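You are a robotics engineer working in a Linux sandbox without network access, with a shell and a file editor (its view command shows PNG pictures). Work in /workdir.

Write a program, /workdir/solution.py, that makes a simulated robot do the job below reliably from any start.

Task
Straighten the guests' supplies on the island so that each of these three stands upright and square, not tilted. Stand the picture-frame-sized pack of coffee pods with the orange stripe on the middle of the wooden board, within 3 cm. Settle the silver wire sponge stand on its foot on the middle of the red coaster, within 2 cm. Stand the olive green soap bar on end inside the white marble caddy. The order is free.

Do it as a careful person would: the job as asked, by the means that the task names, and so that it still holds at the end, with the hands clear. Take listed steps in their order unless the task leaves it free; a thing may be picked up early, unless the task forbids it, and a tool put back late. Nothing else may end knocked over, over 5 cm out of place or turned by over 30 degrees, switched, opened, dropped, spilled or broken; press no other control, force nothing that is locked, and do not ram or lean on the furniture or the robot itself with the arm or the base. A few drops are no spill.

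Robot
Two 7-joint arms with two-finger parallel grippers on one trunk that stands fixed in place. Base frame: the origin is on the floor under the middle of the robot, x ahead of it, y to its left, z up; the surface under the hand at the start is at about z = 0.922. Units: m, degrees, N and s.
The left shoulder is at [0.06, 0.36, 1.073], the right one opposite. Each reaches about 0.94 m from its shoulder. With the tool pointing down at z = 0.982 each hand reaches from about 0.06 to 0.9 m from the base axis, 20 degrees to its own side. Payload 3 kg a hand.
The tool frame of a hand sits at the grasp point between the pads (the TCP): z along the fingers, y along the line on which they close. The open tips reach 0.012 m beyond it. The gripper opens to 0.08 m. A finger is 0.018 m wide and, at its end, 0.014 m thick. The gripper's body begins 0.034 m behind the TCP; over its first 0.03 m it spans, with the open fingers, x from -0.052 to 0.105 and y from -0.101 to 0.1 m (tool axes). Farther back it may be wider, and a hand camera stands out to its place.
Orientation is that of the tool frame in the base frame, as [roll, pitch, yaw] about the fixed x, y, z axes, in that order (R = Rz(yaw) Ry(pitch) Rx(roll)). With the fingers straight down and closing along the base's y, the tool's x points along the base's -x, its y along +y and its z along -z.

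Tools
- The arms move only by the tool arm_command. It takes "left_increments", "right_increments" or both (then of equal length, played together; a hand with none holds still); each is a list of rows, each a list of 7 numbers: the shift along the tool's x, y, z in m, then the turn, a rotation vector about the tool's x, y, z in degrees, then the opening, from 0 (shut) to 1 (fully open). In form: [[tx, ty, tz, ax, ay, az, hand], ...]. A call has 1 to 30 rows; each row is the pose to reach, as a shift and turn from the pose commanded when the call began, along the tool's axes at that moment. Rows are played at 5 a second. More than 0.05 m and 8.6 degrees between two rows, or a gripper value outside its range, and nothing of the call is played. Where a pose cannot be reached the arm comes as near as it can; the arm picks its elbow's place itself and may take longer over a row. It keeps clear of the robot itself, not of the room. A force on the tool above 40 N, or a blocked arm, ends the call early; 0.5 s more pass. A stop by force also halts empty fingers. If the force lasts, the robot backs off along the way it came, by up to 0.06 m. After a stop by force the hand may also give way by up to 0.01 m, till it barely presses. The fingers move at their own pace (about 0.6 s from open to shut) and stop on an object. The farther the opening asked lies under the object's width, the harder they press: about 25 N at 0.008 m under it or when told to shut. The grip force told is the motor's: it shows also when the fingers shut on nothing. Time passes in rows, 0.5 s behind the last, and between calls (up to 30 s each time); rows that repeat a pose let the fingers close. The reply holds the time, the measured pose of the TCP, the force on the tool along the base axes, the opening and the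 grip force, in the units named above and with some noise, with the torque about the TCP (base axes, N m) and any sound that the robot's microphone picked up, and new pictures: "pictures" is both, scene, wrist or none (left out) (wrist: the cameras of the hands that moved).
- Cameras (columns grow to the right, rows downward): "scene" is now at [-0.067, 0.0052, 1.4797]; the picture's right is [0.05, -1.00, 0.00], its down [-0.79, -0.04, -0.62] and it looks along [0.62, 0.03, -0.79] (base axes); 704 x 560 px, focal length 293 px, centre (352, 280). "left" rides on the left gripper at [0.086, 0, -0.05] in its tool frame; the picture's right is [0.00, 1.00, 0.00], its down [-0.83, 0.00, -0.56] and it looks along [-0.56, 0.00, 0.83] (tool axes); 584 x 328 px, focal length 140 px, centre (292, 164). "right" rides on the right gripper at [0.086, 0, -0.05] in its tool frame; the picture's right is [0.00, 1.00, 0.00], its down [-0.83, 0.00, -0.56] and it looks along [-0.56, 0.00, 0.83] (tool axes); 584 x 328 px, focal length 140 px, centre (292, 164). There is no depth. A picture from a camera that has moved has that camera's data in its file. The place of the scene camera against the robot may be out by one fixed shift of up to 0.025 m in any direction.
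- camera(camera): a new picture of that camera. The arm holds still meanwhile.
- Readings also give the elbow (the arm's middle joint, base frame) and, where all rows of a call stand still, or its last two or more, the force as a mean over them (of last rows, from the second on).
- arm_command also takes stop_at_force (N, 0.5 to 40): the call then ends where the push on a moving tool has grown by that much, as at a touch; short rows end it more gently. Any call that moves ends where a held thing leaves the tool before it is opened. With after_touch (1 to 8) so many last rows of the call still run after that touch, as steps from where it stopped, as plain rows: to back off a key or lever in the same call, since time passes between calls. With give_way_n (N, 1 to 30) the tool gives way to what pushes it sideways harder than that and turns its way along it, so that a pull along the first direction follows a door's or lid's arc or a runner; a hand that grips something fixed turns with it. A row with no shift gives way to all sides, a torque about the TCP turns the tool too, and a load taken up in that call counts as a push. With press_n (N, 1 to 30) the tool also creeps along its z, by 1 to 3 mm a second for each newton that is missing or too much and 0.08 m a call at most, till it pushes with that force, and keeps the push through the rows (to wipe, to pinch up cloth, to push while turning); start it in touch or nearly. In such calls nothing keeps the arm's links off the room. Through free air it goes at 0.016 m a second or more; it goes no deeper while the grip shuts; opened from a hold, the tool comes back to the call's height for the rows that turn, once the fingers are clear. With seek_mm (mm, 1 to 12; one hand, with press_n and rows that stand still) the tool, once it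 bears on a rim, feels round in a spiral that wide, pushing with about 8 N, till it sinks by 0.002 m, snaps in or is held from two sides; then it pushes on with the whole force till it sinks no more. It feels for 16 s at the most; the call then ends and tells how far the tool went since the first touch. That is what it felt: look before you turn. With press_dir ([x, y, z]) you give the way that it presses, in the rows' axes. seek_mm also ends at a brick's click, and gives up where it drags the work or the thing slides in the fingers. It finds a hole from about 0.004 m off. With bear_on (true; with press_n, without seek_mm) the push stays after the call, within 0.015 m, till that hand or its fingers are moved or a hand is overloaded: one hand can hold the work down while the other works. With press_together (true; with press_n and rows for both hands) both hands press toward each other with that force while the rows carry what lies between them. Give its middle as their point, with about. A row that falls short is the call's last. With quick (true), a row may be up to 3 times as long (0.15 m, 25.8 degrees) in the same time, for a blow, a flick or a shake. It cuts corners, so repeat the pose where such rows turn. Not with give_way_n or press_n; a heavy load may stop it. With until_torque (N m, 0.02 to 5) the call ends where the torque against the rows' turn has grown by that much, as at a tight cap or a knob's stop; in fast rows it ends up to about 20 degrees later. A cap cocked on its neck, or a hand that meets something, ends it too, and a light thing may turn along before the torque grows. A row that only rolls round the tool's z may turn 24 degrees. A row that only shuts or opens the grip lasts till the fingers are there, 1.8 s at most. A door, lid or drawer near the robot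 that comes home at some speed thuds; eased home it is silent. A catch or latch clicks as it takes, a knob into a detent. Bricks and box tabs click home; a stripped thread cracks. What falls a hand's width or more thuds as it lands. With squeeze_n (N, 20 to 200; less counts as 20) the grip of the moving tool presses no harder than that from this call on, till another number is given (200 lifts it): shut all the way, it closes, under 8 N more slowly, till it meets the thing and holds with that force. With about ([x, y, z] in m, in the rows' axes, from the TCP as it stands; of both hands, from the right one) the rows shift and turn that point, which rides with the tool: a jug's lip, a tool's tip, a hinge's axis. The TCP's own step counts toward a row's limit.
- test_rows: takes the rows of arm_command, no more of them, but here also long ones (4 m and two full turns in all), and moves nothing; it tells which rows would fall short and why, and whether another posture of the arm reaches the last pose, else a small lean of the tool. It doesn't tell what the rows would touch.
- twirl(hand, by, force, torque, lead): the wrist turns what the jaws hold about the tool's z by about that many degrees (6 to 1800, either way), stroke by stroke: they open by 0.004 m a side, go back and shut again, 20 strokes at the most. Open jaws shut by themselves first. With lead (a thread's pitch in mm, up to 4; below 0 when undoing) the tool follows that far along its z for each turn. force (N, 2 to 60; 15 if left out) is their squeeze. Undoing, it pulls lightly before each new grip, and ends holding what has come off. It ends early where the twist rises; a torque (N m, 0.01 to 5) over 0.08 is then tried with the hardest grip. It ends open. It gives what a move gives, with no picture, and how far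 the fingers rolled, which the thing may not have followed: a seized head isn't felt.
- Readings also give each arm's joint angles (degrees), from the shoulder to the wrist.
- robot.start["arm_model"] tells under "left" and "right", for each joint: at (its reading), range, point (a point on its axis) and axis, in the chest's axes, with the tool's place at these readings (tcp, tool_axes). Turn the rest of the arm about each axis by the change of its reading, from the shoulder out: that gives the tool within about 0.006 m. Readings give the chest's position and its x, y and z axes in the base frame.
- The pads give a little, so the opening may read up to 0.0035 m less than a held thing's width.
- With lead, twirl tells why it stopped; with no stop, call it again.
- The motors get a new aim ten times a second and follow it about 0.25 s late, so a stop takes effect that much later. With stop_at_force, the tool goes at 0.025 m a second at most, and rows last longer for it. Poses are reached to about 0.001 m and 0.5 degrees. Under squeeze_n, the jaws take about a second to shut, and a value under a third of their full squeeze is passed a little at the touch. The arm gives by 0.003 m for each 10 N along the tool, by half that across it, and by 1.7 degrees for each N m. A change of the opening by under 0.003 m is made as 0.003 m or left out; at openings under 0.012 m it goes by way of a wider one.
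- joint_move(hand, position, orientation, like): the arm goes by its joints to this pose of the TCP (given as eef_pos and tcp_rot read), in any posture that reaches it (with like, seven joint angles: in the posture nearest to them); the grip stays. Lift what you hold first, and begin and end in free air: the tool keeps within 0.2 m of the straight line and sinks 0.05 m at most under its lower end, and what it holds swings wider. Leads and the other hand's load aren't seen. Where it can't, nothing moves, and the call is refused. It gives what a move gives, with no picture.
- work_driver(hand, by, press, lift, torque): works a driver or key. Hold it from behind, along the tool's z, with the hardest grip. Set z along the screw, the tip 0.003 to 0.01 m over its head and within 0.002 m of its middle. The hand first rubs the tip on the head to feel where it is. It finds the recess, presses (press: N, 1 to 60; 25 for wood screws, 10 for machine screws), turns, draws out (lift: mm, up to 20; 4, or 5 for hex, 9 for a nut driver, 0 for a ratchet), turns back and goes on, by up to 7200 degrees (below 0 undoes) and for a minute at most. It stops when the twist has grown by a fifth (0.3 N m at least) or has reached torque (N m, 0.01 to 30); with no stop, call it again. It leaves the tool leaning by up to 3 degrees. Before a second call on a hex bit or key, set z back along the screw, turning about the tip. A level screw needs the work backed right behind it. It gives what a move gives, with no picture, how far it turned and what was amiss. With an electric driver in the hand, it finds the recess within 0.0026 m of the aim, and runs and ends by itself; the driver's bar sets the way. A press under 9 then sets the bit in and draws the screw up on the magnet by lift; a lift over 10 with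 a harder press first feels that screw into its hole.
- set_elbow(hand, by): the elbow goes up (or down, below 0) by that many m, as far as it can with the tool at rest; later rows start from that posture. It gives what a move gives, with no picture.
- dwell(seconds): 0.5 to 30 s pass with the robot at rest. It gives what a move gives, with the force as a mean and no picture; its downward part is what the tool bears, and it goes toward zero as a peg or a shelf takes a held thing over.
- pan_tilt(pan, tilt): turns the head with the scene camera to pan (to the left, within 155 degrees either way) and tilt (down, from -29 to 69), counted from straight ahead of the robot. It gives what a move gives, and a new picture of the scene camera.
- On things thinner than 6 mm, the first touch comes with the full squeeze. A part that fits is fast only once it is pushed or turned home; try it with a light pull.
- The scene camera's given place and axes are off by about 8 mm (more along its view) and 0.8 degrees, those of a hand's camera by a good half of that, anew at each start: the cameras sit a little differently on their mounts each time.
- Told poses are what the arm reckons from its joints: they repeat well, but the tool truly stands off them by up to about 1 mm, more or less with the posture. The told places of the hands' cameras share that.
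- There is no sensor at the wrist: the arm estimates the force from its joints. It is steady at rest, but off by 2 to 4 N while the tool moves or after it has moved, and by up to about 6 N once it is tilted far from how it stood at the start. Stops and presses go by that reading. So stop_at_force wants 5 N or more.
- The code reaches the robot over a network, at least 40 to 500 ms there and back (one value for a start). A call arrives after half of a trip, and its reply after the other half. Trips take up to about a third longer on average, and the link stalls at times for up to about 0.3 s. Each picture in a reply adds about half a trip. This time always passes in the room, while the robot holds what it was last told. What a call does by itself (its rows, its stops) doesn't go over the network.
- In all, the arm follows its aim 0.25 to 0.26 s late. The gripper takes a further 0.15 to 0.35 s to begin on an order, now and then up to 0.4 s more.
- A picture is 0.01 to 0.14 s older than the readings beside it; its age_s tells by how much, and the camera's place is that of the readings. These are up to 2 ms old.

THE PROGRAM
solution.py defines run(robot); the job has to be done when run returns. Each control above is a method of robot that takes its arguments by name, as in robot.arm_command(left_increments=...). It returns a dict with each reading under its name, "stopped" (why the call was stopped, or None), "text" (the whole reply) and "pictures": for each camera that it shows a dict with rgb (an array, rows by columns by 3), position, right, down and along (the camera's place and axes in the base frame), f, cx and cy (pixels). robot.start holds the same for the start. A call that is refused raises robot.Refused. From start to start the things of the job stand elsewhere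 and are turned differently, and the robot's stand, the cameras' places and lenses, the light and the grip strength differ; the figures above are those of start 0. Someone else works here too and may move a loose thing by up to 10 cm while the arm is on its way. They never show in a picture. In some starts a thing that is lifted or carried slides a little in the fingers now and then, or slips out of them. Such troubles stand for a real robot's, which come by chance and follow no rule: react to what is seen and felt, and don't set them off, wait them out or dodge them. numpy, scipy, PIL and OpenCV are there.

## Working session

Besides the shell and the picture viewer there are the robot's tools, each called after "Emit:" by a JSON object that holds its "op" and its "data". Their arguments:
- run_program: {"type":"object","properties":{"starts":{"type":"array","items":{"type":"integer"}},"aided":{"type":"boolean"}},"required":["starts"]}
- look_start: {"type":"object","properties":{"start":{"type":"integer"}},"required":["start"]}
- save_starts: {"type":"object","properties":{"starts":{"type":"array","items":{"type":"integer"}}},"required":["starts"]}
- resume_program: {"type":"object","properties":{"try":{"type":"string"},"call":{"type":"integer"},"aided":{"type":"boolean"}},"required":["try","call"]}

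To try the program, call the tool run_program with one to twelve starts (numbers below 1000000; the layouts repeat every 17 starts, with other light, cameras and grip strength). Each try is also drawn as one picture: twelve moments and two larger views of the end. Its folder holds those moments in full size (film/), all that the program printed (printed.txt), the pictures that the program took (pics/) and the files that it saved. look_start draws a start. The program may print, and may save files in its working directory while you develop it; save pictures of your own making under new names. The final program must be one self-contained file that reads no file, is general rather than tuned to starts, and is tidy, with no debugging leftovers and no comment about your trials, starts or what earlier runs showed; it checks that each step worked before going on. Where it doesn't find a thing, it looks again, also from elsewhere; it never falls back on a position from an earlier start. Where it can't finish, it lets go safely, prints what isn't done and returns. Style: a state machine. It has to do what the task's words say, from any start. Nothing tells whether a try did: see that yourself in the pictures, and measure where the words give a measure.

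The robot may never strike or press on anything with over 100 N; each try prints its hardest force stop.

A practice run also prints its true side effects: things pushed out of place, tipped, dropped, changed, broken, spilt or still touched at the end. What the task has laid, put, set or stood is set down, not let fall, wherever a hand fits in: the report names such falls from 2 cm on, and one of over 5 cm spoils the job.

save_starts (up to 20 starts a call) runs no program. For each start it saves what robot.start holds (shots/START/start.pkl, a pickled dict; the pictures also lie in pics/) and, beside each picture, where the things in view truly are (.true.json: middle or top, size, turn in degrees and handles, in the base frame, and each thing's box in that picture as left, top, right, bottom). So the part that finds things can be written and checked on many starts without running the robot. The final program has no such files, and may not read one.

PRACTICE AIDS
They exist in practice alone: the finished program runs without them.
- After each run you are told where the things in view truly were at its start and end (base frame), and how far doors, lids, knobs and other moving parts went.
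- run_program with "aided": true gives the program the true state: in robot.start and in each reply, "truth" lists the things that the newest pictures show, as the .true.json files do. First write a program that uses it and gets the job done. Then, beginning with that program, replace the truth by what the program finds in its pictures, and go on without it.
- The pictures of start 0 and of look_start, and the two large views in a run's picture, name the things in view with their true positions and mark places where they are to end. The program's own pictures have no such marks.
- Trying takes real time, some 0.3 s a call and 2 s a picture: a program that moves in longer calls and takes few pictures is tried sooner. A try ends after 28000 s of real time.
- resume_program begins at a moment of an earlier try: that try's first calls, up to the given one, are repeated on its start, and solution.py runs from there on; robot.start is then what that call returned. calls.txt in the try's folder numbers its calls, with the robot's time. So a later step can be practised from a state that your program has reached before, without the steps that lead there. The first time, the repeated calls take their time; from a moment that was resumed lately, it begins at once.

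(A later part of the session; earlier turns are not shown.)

View /workdir/dev/a.png

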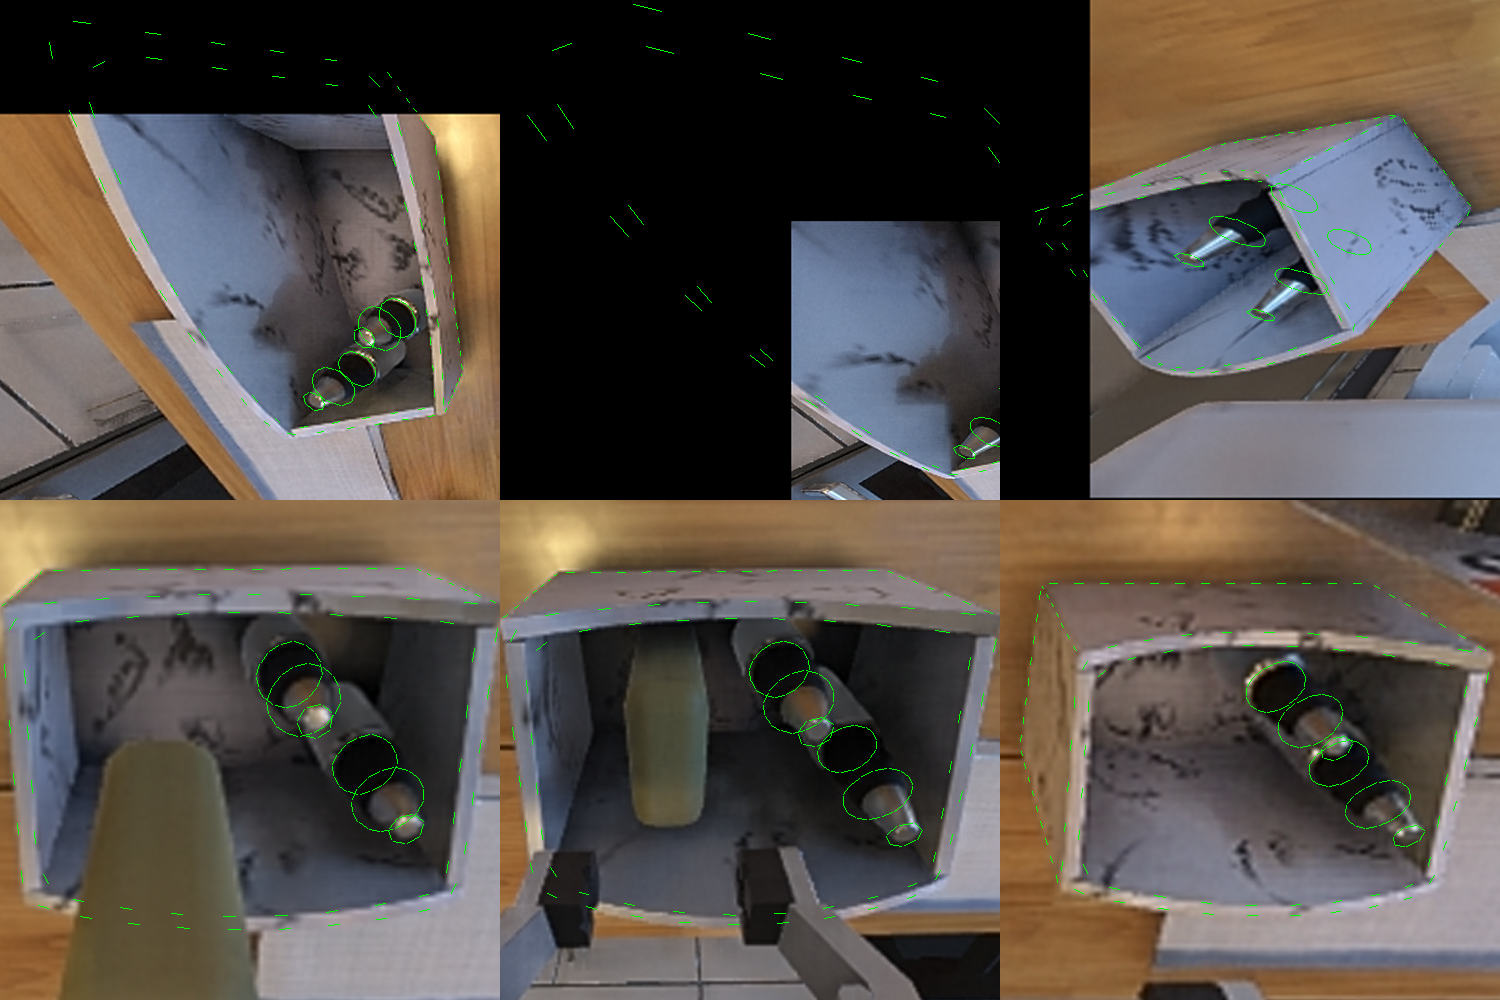

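```bash
cd /workdir && wc -l src/*.py && cat src/a_head.py src/b_things.py src/c_view.py
```

```text
  144 src/a_head.py
  182 src/b_things.py
  165 src/c_view.py
  207 src/d_find.py
  190 src/e_rig.py
  176 src/f_plan.py
  281 src/g_job.py
 1345 total
"""Stand the pod pack on the board, the sponge stand on the coaster and the soap in the caddy.

Things are found by fitting outline models of them to the pictures of all three cameras.
A state machine (class Job) moves one thing at a time, looks again before each grip and each
set-down, and stands up whatever has fallen over.  Lengths are in metres and angles in degrees;
the shapes of the things and of the gripper are written in millimetres.
"""

import contextlib
import itertools
from collections import Counter
from dataclasses import dataclass, field, replace
from enum import Enum, auto
from functools import cached_property

import cv2
import numpy as np
from scipy import ndimage, optimize
from scipy.spatial import ConvexHull
from scipy.spatial.transform import Rotation

MM = 0.001
TABLE_Z = 0.922
TRAVEL_Z = TABLE_Z + 0.27        # an empty hand passes over everything at this height
MIDDLE_OF_WORK = (0.45, 0.08, TABLE_Z)
FULL_GAP = 0.08
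HANDS = ("left", "right")
CAMERAS = (*HANDS, "scene")
X, Y, UP = np.eye(3)
FINGERS_DOWN = np.diag([-1.0, 1.0, -1.0])


# ------------------------------------------------------------------------------ geometry

def turn(axes, degrees):
    return Rotation.from_euler(axes, degrees, degrees=True).as_matrix()


def from_rotvec(radians):
    return Rotation.from_rotvec(radians).as_matrix()


def wrap(degrees, period=360.0):
    return (degrees + period / 2) % period - period / 2


def norm(vectors):
    return np.linalg.norm(vectors, axis=-1)


def unit(vectors):
    return vectors / (norm(vectors)[..., None] + 1e-12)


def ramp(values, zero, one):
    return np.clip((values - zero) / (one - zero), 0, 1)


def grid(*axes):
    """All combinations of the given values, one to a row."""
    return np.stack(np.meshgrid(*axes, indexing="ij"), -1).reshape(-1, len(axes))


def divide(path, count):
    """Points that cut a line of straight pieces into so many equal parts."""
    path = np.array(path, float)
    along = np.r_[0, np.cumsum(norm(np.diff(path, axis=0)))]
    return np.column_stack([np.interp(np.linspace(0, along[-1], count + 1), along, column) for column in path.T])


class Pose:
    """A rigid frame with origin p and axes R (as columns), or an array of such frames."""

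    def __init__(self, p=(0, 0, 0), R=np.eye(3)):
        p, R = np.asarray(p, float), np.asarray(R, float)
        shape = np.broadcast_shapes(p.shape[:-1], R.shape[:-2])
        self.p = np.broadcast_to(p, (*shape, 3)).copy()
        self.R = np.broadcast_to(R, (*shape, 3, 3)).copy()

    @staticmethod
    def join(poses):
        poses = list(poses)
        return Pose(np.concatenate([pose.p.reshape(-1, 3) for pose in poses]),
                    np.concatenate([pose.R.reshape(-1, 3, 3) for pose in poses]))

    def __len__(self):
        return len(self.p)

    def __getitem__(self, index):
        return Pose(self.p[index], self.R[index])

    def __matmul__(self, other):
        return Pose(self.p + (self.R @ other.p[..., None])[..., 0], self.R @ other.R)

    def __call__(self, points):
        """Points given in this frame (or in each of these frames), in the parent frame."""
        points = np.asarray(points)
        origin = self.p if points.ndim == 1 else self.p[..., None, :]
        return points @ self.R.swapaxes(-1, -2) + origin

    def inverse(self):
        return Pose(R=self.R.swapaxes(-1, -2)) @ Pose(-self.p)

    def raised(self, by):
        return Pose(self.p + np.multiply.outer(by, UP), self.R)

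    def backed(self, by):
        return self @ Pose(-by * UP)

    def at_least(self, z):
        return self.raised(np.maximum(z - self.p[..., 2], 0))

    def angle_to(self, other):
        return np.degrees(np.arccos(np.clip(((self.R * other.R).sum((-1, -2)) - 1) / 2, -1, 1)))

    @property
    def yaw(self):
        R = self.R
        return np.degrees(np.arctan2(R[..., 1, 0] - R[..., 0, 1], R[..., 0, 0] + R[..., 1, 1]))

    @property
    def tilt(self):
        return np.degrees(np.arccos(np.clip(self.R[..., 2, 2], -1, 1)))


def tool_pose(x, y, z, heading, pitch=0.0):
    """Fingers down, with the hand camera looking toward the heading."""
    return Pose([x, y, z], turn("z", heading) @ turn("y", pitch) @ FINGERS_DOWN)


def looking_at(point, x, y, z=TRAVEL_Z + 0.02):
    """The tool at the given place, with the point in clear sight of its camera."""
    way = point - (x, y, z)
    slope = np.degrees(np.arctan2(norm(way[:2]) + 0.086, 0.05 - way[2]))
    return tool_pose(x, y, z, np.degrees(np.arctan2(way[1], way[0])), np.clip(25 - slope, -35, 15))


def box_distance(points, boxes):
    """Signed distance from each point to the nearest of some boxes (low corner, high corner)."""
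    nearest = np.inf
    for low, high in boxes:
        beyond = np.maximum(low - points, points - high)
        nearest = np.minimum(nearest, norm(np.maximum(beyond, 0)) + np.minimum(beyond.max(-1), 0))
    return nearest


# ------------------------------------------------------------------------------ the things
#
# A thing's frame lies under its middle when it stands upright.  What it looks like is a table of
# marks, each a short piece of edge or a spot of colour: its point, its direction, two planes, its
# colour (-1 for an edge), its weight for an eye in front of just one plane and of both, and its
# toll.  Evidence under the toll counts against a pose; common colours have a high one.

COLOURS = {"red": 0.3, "orange": 0.3, "olive": 0.3, "dark": 0.6, "grey": 0.8, "wiry": 0.6, "wood": 0.9}
EDGE_TOLL = 0.18
ALL_ROUND = (0, 0, 0, 1)
MARK_STEP = 12.0
STOPPERS = ((-21, -17, 99), (-52, 14, 115))          # the tips of the two that stand in the caddy


def mark(point, direction=X, planes=(ALL_ROUND,) * 2, colour=None, weights=(0, 1)):
    index = list(COLOURS).index(colour) if colour else -1
    return [*point, *direction, *planes[0], *planes[1], index, *weights, COLOURS.get(colour, EDGE_TOLL)]


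def mark_weights(marks, eyes):
    first, second = (np.float32(eyes) @ marks[:, k:k + 3].T + marks[:, k + 3] > 0 for k in (6, 10))
    return (first ^ second) * marks[:, 15] + (first & second) * marks[:, 16]


def wire(path, step=MARK_STEP, **look):
    """Marks along a line."""
    ends = divide(path, round(norm(np.diff(path, axis=0)).sum() / step))
    return [mark((a + b) / 2, unit(b - a), **look) for a, b in zip(ends, ends[1:])]


def paint(triangle, plane, colour, step=MARK_STEP):
    """Spots of colour spread evenly over a triangle."""
    sides = triangle[1:] - triangle[0]
    count = round(norm(np.cross(*sides)) / (2 * step) ** 2)
    parts = np.outer(np.arange(count) + 0.4, (0.7549, 0.5698)) % 1
    parts = np.where(parts.sum(1, keepdims=True) > 1, 1 - parts, parts)
    return [mark(point, planes=(plane, plane), colour=colour) for point in triangle[0] + parts @ sides]


def solid(points, colour=None, stands_out=False, step=MARK_STEP):
    """Marks of a convex body; if it stands out, its colour is not expected just around it."""
    hull, marks = ConvexHull(points), []
    for face, (corners, plane) in enumerate(zip(hull.points[hull.simplices], hull.equations)):
        if colour:
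            marks += paint(corners, plane, colour, step)
        for corner, neighbour in enumerate(hull.neighbors[face]):
            ends, beside = np.delete(corners, corner, 0), hull.equations[neighbour]
            flatness = plane[:3] @ beside[:3]
            if neighbour > face and flatness < 0.999:
                marks += wire(ends, step, planes=(plane, beside), weights=(1, 0.5 * (flatness < 0.5)))
                if stands_out:
                    marks += wire(ends + 7 * unit(plane[:3] + beside[:3]), step, planes=(plane, beside),
                                  colour=colour, weights=(-0.5, 0))
    return marks


def block(x0, x1, y0, y1, z0, z1):
    return grid([x0, x1], [y0, y1], [z0, z1]).astype(float)


def ring(middle, radius, across=Y):
    angles = np.linspace(0, 2 * np.pi, 13)
    return middle + radius * (np.outer(np.cos(angles), X) + np.outer(np.sin(angles), across))


def slab(x, y, height, corner):
    return np.r_[block(-x, x, corner - y, y - corner, 0, height), block(corner - x, x - corner, -y, y, 0, height)]


def pack_marks():
    front, not_behind = ((0, -1, 0, 10),) * 2, ((0, -1, 0, 30),) * 2
    marks = solid(block(-69, 69, 23.5, 26, 0, 164))
    marks += wire([(-69, 23.5, 143.5), (69, 23.5, 143.5)], planes=front)
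    for z, colour in ((157, "orange"), (149, "orange"), (127, "grey")):
        marks += wire([(-66, 23.5, z), (66, 23.5, z)], 6, planes=front, colour=colour)
    for x, z in grid([-28, 28], [35, 90]):
        marks += wire(ring((x, 0, z), 14, UP), 8, planes=not_behind, colour="dark")
    return marks


def stand_marks():
    wires = []
    for y in (8.5, 36.5):
        wires += [[(x, y, 54), (x, y, 178)] for x in (-38, -2, 34)]
        wires += [[(-35, y, z), (31, y, z)] for z in (80, 107, 133.5, 160, 183)]
    marks = solid(np.r_[ring((12.5, -12, 6), 18.5), ring((12.5, -12, 62), 18.5)], step=6)
    marks += solid(np.r_[ring((12.5, -12, 1), 26), ring((12.5, -12, 7), 22)], step=8)
    for path in wires:
        marks += wire(path) + wire(path, 24, colour="wiry")
    return marks


def soap_marks():
    points = np.r_[slab(30.5, 13.7, 82, 5) + 5 * UP, block(-25.5, 25.5, -8.7, 8.7, 0, 92)]
    return solid(points, "olive", stands_out=True, step=10)


def caddy_marks():
    across = np.linspace(-1, 1, 9)
    rim = np.array([*[(80 * x, -48, 58 + 22 * x * x) for x in across],
                    *[(-80 * x, 48, 126 - 15 * x * x) for x in across], (-80, -48, 80)])
    feet = np.array([(-80, -48, 0), (80, -48, 0), (80, 48, 0), (-80, 48, 0)], float)
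    tops = feet + np.outer([80, 80, 111, 111], UP)
    walls = [(0, -1, 0, -48), (1, 0, 0, -80), (0, 1, 0, -48), (-1, 0, 0, -80)]
    marks = wire(rim, 18) + wire(rim * (74 / 80, 42 / 48, 1), 18)
    for x, y, top in STOPPERS:
        marks += wire([(x, y, top - 35), (x, y, top - 23)], 1, planes=((0, -0.7, 0.7, -70),) * 2,
                      colour="dark", weights=(0, 2))
    for k, wall in enumerate(walls):
        lower = 20 * UP * (k == 0)
        marks += wire([feet[k], feet[k - 3]], planes=(wall, wall))
        marks += wire([feet[k], tops[k]], planes=(wall, walls[k - 1]), weights=(1, 0.5))
        marks += paint(np.array([feet[k], feet[k - 3], tops[k] - lower]), wall, "grey")
        marks += paint(np.array([tops[k - 3] - lower, tops[k] - lower, feet[k - 3]]), wall, "grey")
    return marks


def boxes_mm(*spans):
    return np.array([block(*span)[[0, -1]] for span in spans]) * MM


def filled(box, step, inset=0.0):
    halves = np.maximum((box[1] - box[0]) / 2 - inset, 0)
    return box.mean(0) + grid(*[np.linspace(-half, half, int(np.ceil(2 * half / step)) + 1) for half in halves])


@dataclass(eq=False)
class Thing:
    name: str
    marks: list
    boxes: np.ndarray            # cover it, for collision checks
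    least_fit: float             # score for each view's worth of marks, to count as seen
    period: float = 360          # it looks the same when turned by this much
    opaque: slice = field(default_factory=lambda: slice(None))   # the boxes that hide what is behind
    holds: tuple = ()            # point, turn of the jaws from its y axis, width there, extra cost
    squeeze: float = 40
    base: tuple = (0, 0, 0)      # the point that goes on the middle of its spot

    def __post_init__(self):
        self.marks = np.random.default_rng(0).permutation(np.array(self.marks, np.float32))
        self.marks[:, [0, 1, 2, 9, 13]] *= MM
        self.marks[:, 15:17] /= mark_weights(self.marks, np.array([[0.15, -0.3, 0.35]])).clip(0).mean()
        self.corners = np.concatenate([grid(*box.T) for box in self.boxes])
        self.middle = (self.corners.min(0) + self.corners.max(0)) / 2
        self.skin = np.concatenate([filled(box, 0.03) for box in self.boxes])
        self.bulk = np.reshape([point for box in self.boxes[self.opaque]
                                for point in filled(box, 0.012, 0.006)], (-1, 3))

    def rests(self):
        """The ways in which it can lie or stand on a level top."""
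        hull = ConvexHull(self.corners)
        normals, face = np.unique(hull.equations[:, :3].round(3), axis=0, return_inverse=True)
        a, b, c = hull.points[hull.simplices.T]
        areas = np.bincount(face, norm(np.cross(b - a, c - a)))
        return [Rotation.align_vectors(-UP, normal)[0].as_matrix() for normal in normals[areas > areas.max() / 6]]


PACK = Thing("pack of pods", pack_marks(), least_fit=0.12, squeeze=20,
             boxes=boxes_mm((-69, 69, 23.5, 26, 0, 164), (-66, 66, -26, 24, 0, 119)),
             holds=(((0, 24.8, 136), 0, 2.5, 0),))
STAND = Thing("sponge stand", stand_marks(), least_fit=0.02, opaque=slice(1, 3), base=(0.009, -0.008, 0),
              boxes=boxes_mm((-39.5, 35.5, 6.5, 38.5, 49, 185), (-6, 31, -30.5, 6.5, 0, 62),
                             (-13, 38, -38, 14, 0, 5)),
              holds=(((-2, 22.5, 155), 0, 32, 0), ((-2, 22.5, 163), 0, 32, 1), ((31, 22.5, 160), 0, 32, 3), ((-35, 22.5, 160), 0, 32, 3),
                     ((12.5, -12, 46), 90, 37, 4), ((-2, 36.5, 150), 90, 75, 10), ((-2, 8.5, 150), 90, 75, 10)))
SOAP = Thing("soap bar", soap_marks(), boxes_mm((-31, 31, -14, 14, 0, 92)), least_fit=0.15, period=180,
             holds=(((12, 0, 64), 0, 28, 0), ((-12, 0, 64), 0, 28, 0), ((8, 0, 72), 0, 28, 1.5), ((-8, 0, 72), 0, 28, 1.5), ((0, 0, 82), 0, 28, 3),
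                    ((0, 5, 62), 90, 62, 3), ((0, -5, 62), 90, 62, 3)))
SOAP_TURNED_OVER = Pose(2 * SOAP.middle, turn("x", 180))
BOARD = Thing("wooden board", solid(slab(170, 110, 22, 8)), boxes_mm((-170, 170, -110, 110, 0, 22)),
              least_fit=0.2, period=180, opaque=slice(0))
COASTER = Thing("coaster", solid(slab(34, 34, 5, 5), "red", stands_out=True, step=8),
                boxes_mm((-34, 34, -34, 34, 0, 5)), least_fit=0.12, period=90, opaque=slice(0))
CADDY = Thing("caddy", caddy_marks(), least_fit=0.14, opaque=slice(1, None), boxes=boxes_mm(
    (-80, 80, -48, 48, 0, 7), (-80, 80, 42, 48, 0, 125),
    (-50, 50, -48, -42, 0, 64), (-80, -50, -48, -42, 0, 78), (50, 80, -48, -42, 0, 78),
    *[(x, x + 6, y, y + 24, 0, 102 + y / 3) for x in (-80, 74) for y in range(-48, 48, 24)],
    *[(x - r, x + r, y - r, y + r, 0, top - under) for x, y, top in STOPPERS for r, under in ((6, 0), (13, 20))]))
THINGS = (COASTER, SOAP, PACK, CADDY, BOARD, STAND)
TASKS = {PACK: (BOARD, (0, 0, 0.022)), SOAP: (CADDY, (0.028, 0, 0.007)), STAND: (COASTER, (0, 0, 0.005))}


# ------------------------------------------------------------------------------ pictures

DIRECTIONS = 8                   # of edges, told apart in a picture
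LEVELS = 5                       # of ever coarser copies of its evidence
WOOD_TONES = (4.9, 0.46, 0.125)
CELL = 0.002
TOP = np.stack(np.meshgrid(np.arange(0.1, 0.95, CELL), np.arange(-0.5, 0.7, CELL), TABLE_Z,
                           indexing="ij"), -1)[:, :, 0]


def blur(image, sigma):
    return cv2.GaussianBlur(image, (0, 0), sigma)


class View:
    """One picture with the pose of its camera and of the robot."""

    def __init__(self, camera, picture, rig):
        self.camera, self.mounts, self.body = camera, rig.mounts, rig.body(camera)
        self.rgb = np.ascontiguousarray(picture["rgb"])
        self.height, self.width = self.rgb.shape[:2]
        self.lens = np.array([[picture["f"], 0, picture["cx"] - 0.5],
                              [0, picture["f"], picture["cy"] - 0.5], [0, 0, 1]])
        axes = np.column_stack([picture["right"], picture["down"], picture["along"]])
        self.told = Pose(picture["position"], Rotation.from_matrix(axes).as_matrix())

    @property
    def pose(self):
        return self.told @ self.mounts[self.camera]

    def project(self, points):
        """Pixels and depths of points."""
        seen = self.pose.inverse()(points) @ self.lens.T
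        return (seen[..., :2] / np.maximum(seen[..., 2:], MM)).astype(np.float32), seen[..., 2]

    def on_wood(self, pixels):
        """Where the rays through the pixels meet the island's top, and where the level of the board's."""
        pose = self.pose
        rays = np.column_stack([pixels, np.ones(len(pixels))]) @ (pose.R @ np.linalg.inv(self.lens)).T
        return pose.p + np.multiply.outer(TABLE_Z - pose.p[2] + BOARD.boxes[0, :, 2], rays / rays[:, 2:])

    def cover(self, balls=()):
        """How deep the camera sees at each pixel, past the robot and the given balls."""
        depths = np.full((self.height, self.width), 9, np.float32)
        balls = np.array([*self.body, *balls])
        pixels, depth = self.project(balls[:, :3])
        stretch = np.sqrt(norm(balls[:, :3] - self.told.p) / abs(depth))
        for k in np.argsort(-depth):
            if depth[k] > 1.2 * balls[k, 3]:
                radius = round(self.lens[0, 0] * balls[k, 3] * stretch[k] / depth[k])
                cv2.circle(depths, np.rint(pixels[k]).astype(int).tolist(), radius, depth[k] + 0.005, -1)
        if self.camera in HANDS:
            depths[round(0.86 * self.height):] = 0          # the gripper's own body
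        return depths

    def shows(self, points, balls=()):
        """Pixels of a sheet of points, and which of them the robot and the balls leave in sight."""
        pixels, depth = self.project(points)
        return pixels, (depth > 0) & (cv2.remap(self.cover(balls), pixels, None, cv2.INTER_NEAREST) > depth)

    @cached_property
    def tones(self):
        """Lightness, warmth and redness against the wooden top; warm or cold light leaves redness alone."""
        red, green, blue = cv2.split(np.log(blur(self.rgb.astype(np.float32), 0.7) + 6))
        tones = np.dstack([(red + green) / 2, green - blue, red - green - 0.4 * (green - blue)])
        pixels, shows = self.shows(TOP[::8, ::8])
        samples = cv2.remap(tones, pixels, None, cv2.INTER_NEAREST)[shows]
        samples = samples[(abs(samples - WOOD_TONES) < (0.8, 0.2, 0.12)).all(1)]
        return cv2.split(tones - np.median([*samples, *[WOOD_TONES] * 9], 0).astype(np.float32))

    def colours(self):
        """How well each pixel fits each of the COLOURS, from 0 to 1."""
        light, warmth, redness = self.tones
        plain = ramp(abs(redness), 0.2, 0.1)
        return {"grey": plain * ramp(warmth, -0.15, -0.3) * ramp(light, -0.9, -0.6),
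                "dark": ramp(light, -0.35, -0.6) * ramp(redness, 0.2, 0.1),
                "red": ramp(redness, 0.4, 0.8),
                "orange": ramp(redness, 0.1, 0.25) * ramp(redness, 0.9, 0.7),
                "olive": ramp(redness, -0.09, -0.17) * ramp(warmth, -0.6, -0.45) * ramp(abs(light + 0.3), 0.75, 0.55),
                "wood": plain * ramp(warmth, -0.3, -0.15) * ramp(light, -0.7, -0.4),
                "wiry": ramp(blur(abs(light - cv2.medianBlur(light, 5)), 1.2), 0.02, 0.07)}

    def edges(self):
        """How clearly an edge passes each pixel in each of the DIRECTIONS, from 0 to 1."""
        image = np.dstack(self.tones) * np.float32([1, 0.8, 2])
        dx, dy = (cv2.Scharr(image, -1, *order, scale=1 / 32) for order in ((1, 0), (0, 1)))
        a, b = blur((dx * dx - dy * dy).sum(-1), 0.8), blur((2 * dx * dy).sum(-1), 0.8)
        energy = np.hypot(a, b) + 1e-9
        slope = np.sqrt(energy)
        strength = 1.5 * slope / (slope + 0.012 + 1.5 * blur(slope, 4))
        return [np.minimum(strength, 1) * np.maximum((a * np.cos(angle) + b * np.sin(angle)) / energy, 0) ** 3
                for angle in np.linspace(0, 2 * np.pi, DIRECTIONS, endpoint=False, dtype=np.float32)]

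    @cached_property
    def evidence(self):
        """All edge and colour maps one under another, with their coarser levels side by side."""
        edges, colours = np.dstack(self.edges()), np.dstack([*map(self.colours().get, COLOURS)])
        sheet = np.zeros((DIRECTIONS + len(COLOURS), self.height, 2 * self.width), np.uint8)
        for level in range(LEVELS):
            clutter = blur(edges.mean(-1), 2)[..., None]
            maps = np.dstack([1.6 * (blur(edges, 0.6) - clutter), colours]).transpose(2, 0, 1)
            left = int(2 * self.width * (1 - 0.5 ** level))
            sheet[:, :maps.shape[1], left:left + maps.shape[2]] = np.clip(100 * maps + 80, 0, 255)
            edges, colours = cv2.dilate(edges, None)[::2, ::2], blur(colours, 0.8)[::2, ::2]
        return np.vstack(sheet)

    def from_above(self, balls=()):
        """The grain of the island's top as seen from straight above, where it shows, and where it is wood."""
        pixels, shows = self.shows(TOP, balls)
        light = cv2.remap(self.tones[0], pixels, None, cv2.INTER_CUBIC)
        wood = cv2.remap(self.colours()["wood"], pixels, None, cv2.INTER_LINEAR) > 0.3
        return blur(light, 1.0) - blur(light, 4), shows, shows & wood


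def match_grain(first, second, shared, reach, half=14):
    """Patches of one top view found again in another: both places, and the weight of each direction."""
    shared = ndimage.minimum_filter(shared, 2 * half + 7)
    span, found = half + reach, []
    for row, column in grid(*[np.arange(span, size - span, half + 4) for size in shared.shape]):
        if not shared[row, column]:
            continue
        fit = cv2.matchTemplate(second[row - span:row + span + 1, column - span:column + span + 1],
                                first[row - half:row + half + 1, column - half:column + half + 1],
                                cv2.TM_CCOEFF_NORMED)
        i, j = np.unravel_index(fit.argmax(), fit.shape)
        if fit[i, j] < 0.6 or not (0 < i < 2 * reach and 0 < j < 2 * reach):
            continue
        peak = fit[i - 1:i + 2, j - 1:j + 2].astype(float)
        slope = np.array([peak[2, 1] - peak[0, 1], peak[1, 2] - peak[1, 0]]) / 2
        mixed = (peak[0, 2] + peak[2, 0] - peak[0, 0] - peak[2, 2]) / 4
        sharpness = np.array([[-np.diff(peak[:, 1], 2)[0], mixed], [mixed, -np.diff(peak[1], 2)[0]]])
        if np.linalg.eigvalsh(sharpness)[0] > 1e-3:
            shift = np.clip(np.linalg.solve(sharpness, slope), -1, 1) + (i - reach, j - reach)
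            found.append((TOP[row, column], TOP[row, column] + (*shift * CELL, 0),
                          np.linalg.cholesky(sharpness / (1.05 - fit[i, j])).T))
    return [np.array(part) for part in zip(*found)]


def calibrate(views, mounts):
    """Correct the cameras' mounts so that all views agree on the grain of the top."""
    leeway = np.repeat([(0.004, 0.008), (0.004, 0.008), (0.015, 0.014)], 3)

    def misfits(errors, pairs):
        for camera, error in zip(CAMERAS, errors.reshape(-1, 6)):
            mounts[camera] = Pose(error[:3], from_rotvec(error[3:]))
        parts = [0.5 * errors / leeway]
        for a, b, in_a, in_b, weights in pairs:
            low, high = np.einsum("nij,knj->kni", weights, (a.on_wood(in_a) - b.on_wood(in_b))[..., :2] / CELL)
            parts.append(np.where((norm(low) < norm(high))[:, None], low, high).ravel())
        return np.concatenate(parts)

    errors = np.zeros_like(leeway)
    for reach in (22, 6, 4):
        pairs = []
        tops = [(view, *view.from_above()) for view in views]
        for (a, grain_a, _, wood_a), (b, grain_b, _, wood_b) in itertools.combinations(tops, 2):
            if norm(a.told.p - b.told.p) > 0.02:
                if found := match_grain(grain_a, grain_b, wood_a & wood_b, reach):
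                    pairs.append((a, b, a.project(found[0])[0], b.project(found[1])[0], found[2]))
        for outlier in (reach / 4, 0.5):
            errors = optimize.least_squares(misfits, errors, args=(pairs,), loss="cauchy", f_scale=outlier,
                                            x_scale=leeway, ftol=1e-4).x
        misfits(errors, [])
```

```bash
cd /workdir && cat src/d_find.py
```

```text
# ------------------------------------------------------------------------------ finding things

ANY_WAY = np.eye(6)              # shifts along x, y, z and turns about them
ON_THE_LEVEL = ANY_WAY[[0, 1, 5]]
SEARCH_STEP = 0.016
WHOLE_TOP = grid(np.arange(0.12, 0.88, SEARCH_STEP), np.arange(-0.45, 0.6, SEARCH_STEP), [TABLE_Z])


def bulk_of(places):
    return [(*point, 0.008) for thing, place in places.items() for point in place(thing.bulk)]


@dataclass
class Fit:
    pose: Pose
    score: float
    sight: float                 # how many views' worth of marks were in sight


class Search:
    """Rates and improves guesses at the pose of one thing in some views."""

    def __init__(self, thing, views, places):
        self.thing, self.views = thing, views
        self.others = {other: place for other, place in places.items() if other is not thing}
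        self.covers = [view.cover(bulk_of(self.others)) for view in views]
        self.random = np.random.default_rng(0)

    def rate_in(self, view, cover, poses, parents, slack, marks):
        """For each pose: the evidence on the marks in sight, and their weight."""
        points, directions = marks[:, :3], marks[:, 3:6]
        seen = view.pose.inverse() @ poses
        projection = np.float32(view.lens @ np.dstack([seen.R, seen.p]))
        u, v, depth = (projection[:, k, :3] @ points.T + projection[:, k, 3:] for k in range(3))
        depth = np.maximum(depth, 1e-4)
        u, v = u / depth, v / depth
        eyes = parents.inverse()(view.pose.p)
        weight = mark_weights(marks, eyes)
        weight *= (cv2.remap(cover, u, v, cv2.INTER_NEAREST) > depth) & (depth > 0.02)

        lines = np.float32(np.dstack([seen.R, np.cross(seen.p[..., None], seen.R, axis=1)]))
        moments = np.hstack([np.cross(points, directions), directions]).T
        angle = cv2.phase(lines[:, 0] @ moments, lines[:, 1] @ moments)
        direction = (angle * (DIRECTIONS / np.pi) + 0.5).astype(np.uint8) % DIRECTIONS
        channel = np.where(marks[:, 14] < 0, direction, marks[:, 14] + DIRECTIONS)
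        pixels = slack * view.lens[0, 0] / np.maximum(seen(self.thing.middle)[:, 2:], 0.05)
        scale = np.float32(0.5 ** np.clip(np.rint(np.log2(pixels)), 0, LEVELS - 1))
        evidence = cv2.remap(view.evidence, u * scale + np.floor(2 * view.width * (1 - scale)),
                             v * scale + channel * view.height, cv2.INTER_LINEAR)
        gain, weight = ((evidence - np.float32(80)) * weight).sum(1) / 100, weight.clip(0)
        sharpness = ramp(view.lens[0, 0] * MM / norm(eyes - self.thing.middle), 0.15, 0.38)
        return sharpness * [gain - weight @ marks[:, 17], weight.sum(1)]

    def tally(self, poses, slack, count=None, parents=None):
        marks, parents = self.thing.marks[:count], parents or poses
        return np.hstack([sum(self.rate_in(view, cover, poses[k:k + 2000], parents[k:k + 2000], slack, marks)
                              for view, cover in zip(self.views, self.covers))
                          for k in range(0, len(poses), 2000)]) / len(marks)

    def rate(self, poses, slack, **options):
        return self.tally(poses, slack, **options)[0]

    def distinct(self, poses, slack, count):
        """The best poses, leaving out each that is much like a better one."""
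        overlap = ramp(clearance(poses(self.thing.corners), 0, self.others), -slack - 0.002, -slack - 0.006)
        poses, chosen = poses[np.argsort(overlap - self.rate(poses, slack))], []
        while len(poses) and len(chosen) < count:
            chosen.append(poses[0])
            poses = poses[(norm(poses(self.thing.middle) - poses[0](self.thing.middle)) > 0.015)
                          | (poses.angle_to(poses[0]) > 18)]
        return Pose.join(chosen)

    def improve(self, poses, freedom, slack, rounds=3, tries=40):
        """Climb from each pose, by shifts and turns in the span of the rows of freedom."""
        middle, size = self.thing.middle, norm(self.thing.marks[:, :3].std(0))
        for shrink in 0.7 ** np.arange(rounds):
            steps = self.random.normal(0, slack * shrink, (tries // 2, len(freedom))) @ freedom
            steps = np.r_[steps, -steps]

            def stepped(starts, by):
                R = from_rotvec(by[:, 3:] / size) @ starts.R
                return Pose(starts(middle) + by[:, :3] - R @ middle, R)

            parents = poses[np.repeat(np.arange(len(poses)), tries)]
            scores = self.rate(stepped(parents, np.tile(steps, (len(poses), 1))), slack, parents=parents)
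            scores = scores.reshape(len(poses), tries)
            poses = stepped(poses, steps[np.argsort(-scores)[:, :tries // 8]].mean(1))
        return poses

    def best(self, guesses, freedom, slack=0.008):
        """The best pose near any of the guesses, and its score."""
        guesses = guesses[np.argsort(-self.rate(guesses, slack, count=70))[:600 + len(guesses) // 30]]
        poses = self.distinct(guesses, slack, 16)
        for finer, count in ((0.006, 5), (0.003, 2), (0.0015, 1)):
            poses = self.improve(poses, freedom, finer)
            poses = self.distinct(poses, finer / 2, count)
        return self.fit(poses[0])

    def fit(self, pose):
        return Fit(pose, *self.tally(Pose.join([pose]), 0.0015)[:, 0])

    def convincing(self, fit):
        return fit.score > self.thing.least_fit * max(fit.sight, len(self.views) / 4)


def around(point, radius, step=SEARCH_STEP):
    """Spots on the top near a point."""
    line = step * np.arange(-round(radius / step), round(radius / step) + 1)
    offsets = grid(line, line, [0])
    return (*point[:2], TABLE_Z) + offsets[norm(offsets) < radius + step / 2]


class Scene:
    """What is known of the island: where the things are, and where its top is free."""

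    def __init__(self):
        self.places = {}
        self.lost = dict.fromkeys(THINGS)           # with the point where each was last seen
        self.room_map = None

    def middle(self, thing):
        return self.places[thing](thing.middle)

    def lose(self, thing):
        self.lost[thing] = self.places.pop(thing)(thing.middle)

    def chart(self, views):
        """Note how far each spot of the top is from its edge and from the clutter on it."""
        shows, wood = np.sum([view.from_above(bulk_of(self.places))[1:] for view in views], 0)
        bare = wood > 0.3 * shows
        for thing, place in self.places.items():
            outline = [(thing.corners.min(0) - UP, thing.corners.max(0))]
            bare |= box_distance(place.inverse()(TOP), outline) < 0.025
        self.room_map = CELL * ndimage.distance_transform_edt(ndimage.binary_closing(bare, iterations=3))

    def room(self, points):
        cells = (points - TOP[0, 0])[..., :2] / CELL
        return ndimage.map_coordinates(self.room_map, np.moveaxis(cells, -1, 0), order=0)

    def ground(self, thing, points):
        """The height of what the thing would stand on at the points."""
        heights = np.zeros(np.shape(points)[:-1])
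        for support, _ in TASKS.values():
            if thing in TASKS and support in self.places:
                size = support.boxes[0, 1]
                inside = (abs(self.places[support].inverse()(points)) < size)[..., :2].all(-1)
                heights = np.maximum(heights, inside * size[2])
        return TABLE_Z + heights

    def guesses(self, thing, spots, rests):
        """The thing with its middle over each spot, at rest in each way and turned all round."""
        poses = []
        for rest in rests:
            axes = turn("z", np.arange(0, thing.period, 15)[:, None]) @ rest
            sheet = Pose.join([Pose(spots[:, None] - axes @ thing.middle, axes)])
            low = sheet.p[:, 2] + (thing.corners @ rest[2]).min()
            poses.append(sheet.raised(self.ground(thing, sheet(thing.middle)) - low))
        return Pose.join(poses)

    def find(self, thing, views, spots, fallen):
        """Search the spots for a lost thing; if it may have fallen, also as it would lie or lean."""
        search = Search(thing, views, self.places)
        fit = search.best(self.guesses(thing, spots, thing.rests() if fallen else [np.eye(3)]), ON_THE_LEVEL)
        if fallen:
            fit = self.leaning(search, fit)
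        if search.convincing(fit):
            self.places[thing] = fit.pose
            del self.lost[thing]

    @staticmethod
    def leaning(search, fit):
        """A freely turned pose near the fit if that is clearly better, else the fit itself."""
        thing, count = search.thing, 12000
        axes = Rotation.random(count, search.random).as_matrix()
        middles = fit.pose(thing.middle) + search.random.normal(0, 0.012, (count, 3))
        guesses = Pose(middles - axes @ thing.middle, axes)
        guesses = guesses.raised(np.maximum(TABLE_Z - guesses(thing.corners)[..., 2].min(1), 0))
        free = Pose.join([search.best(guesses, ANY_WAY).pose, fit.pose])
        free = search.best(search.improve(free, ANY_WAY, 0.006, rounds=5), ANY_WAY)
        fit = free if free.score > fit.score + 0.04 * fit.sight else fit
        if thing is SOAP and fit.pose.tilt > 90:
            return replace(fit, pose=fit.pose @ SOAP_TURNED_OVER)
        return fit

    def follow(self, views, things, focus=None):
        """Check that the things are where they were, and follow or lose those that are not."""
        for thing in [thing for thing in things if thing in self.places]:
            search, place = Search(thing, views, self.places), self.places[thing]
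            old, near = search.fit(place), search.best(Pose.join([place]), ON_THE_LEVEL)
            far = search.best(self.guesses(thing, around(self.middle(thing), 0.12), [place.R]), ON_THE_LEVEL)
            if old.sight < 0.7 and thing is not focus:
                continue
            new = far if far.score > 1.2 * near.score + 0.03 else near
            if not search.convincing(new):
                self.lose(thing)
            elif old.score < (0.95 if thing is focus else 0.7) * new.score:
                self.places[thing] = new.pose

    def follow_in_hand(self, views, thing, tool):
        """Correct the place of a held thing if it has slid or swung between the pads."""
        search, place = Search(thing, views, self.places), self.places[thing]
        slides = np.kron(np.eye(2), tool.R.T)[[0, 2, 4]]
        old, new = search.fit(place), search.best(search.improve(Pose.join([place]), slides, 0.008), slides)
        if search.convincing(new) and new.score > old.score + 0.04 * old.sight:
            self.places[thing] = new.pose
```

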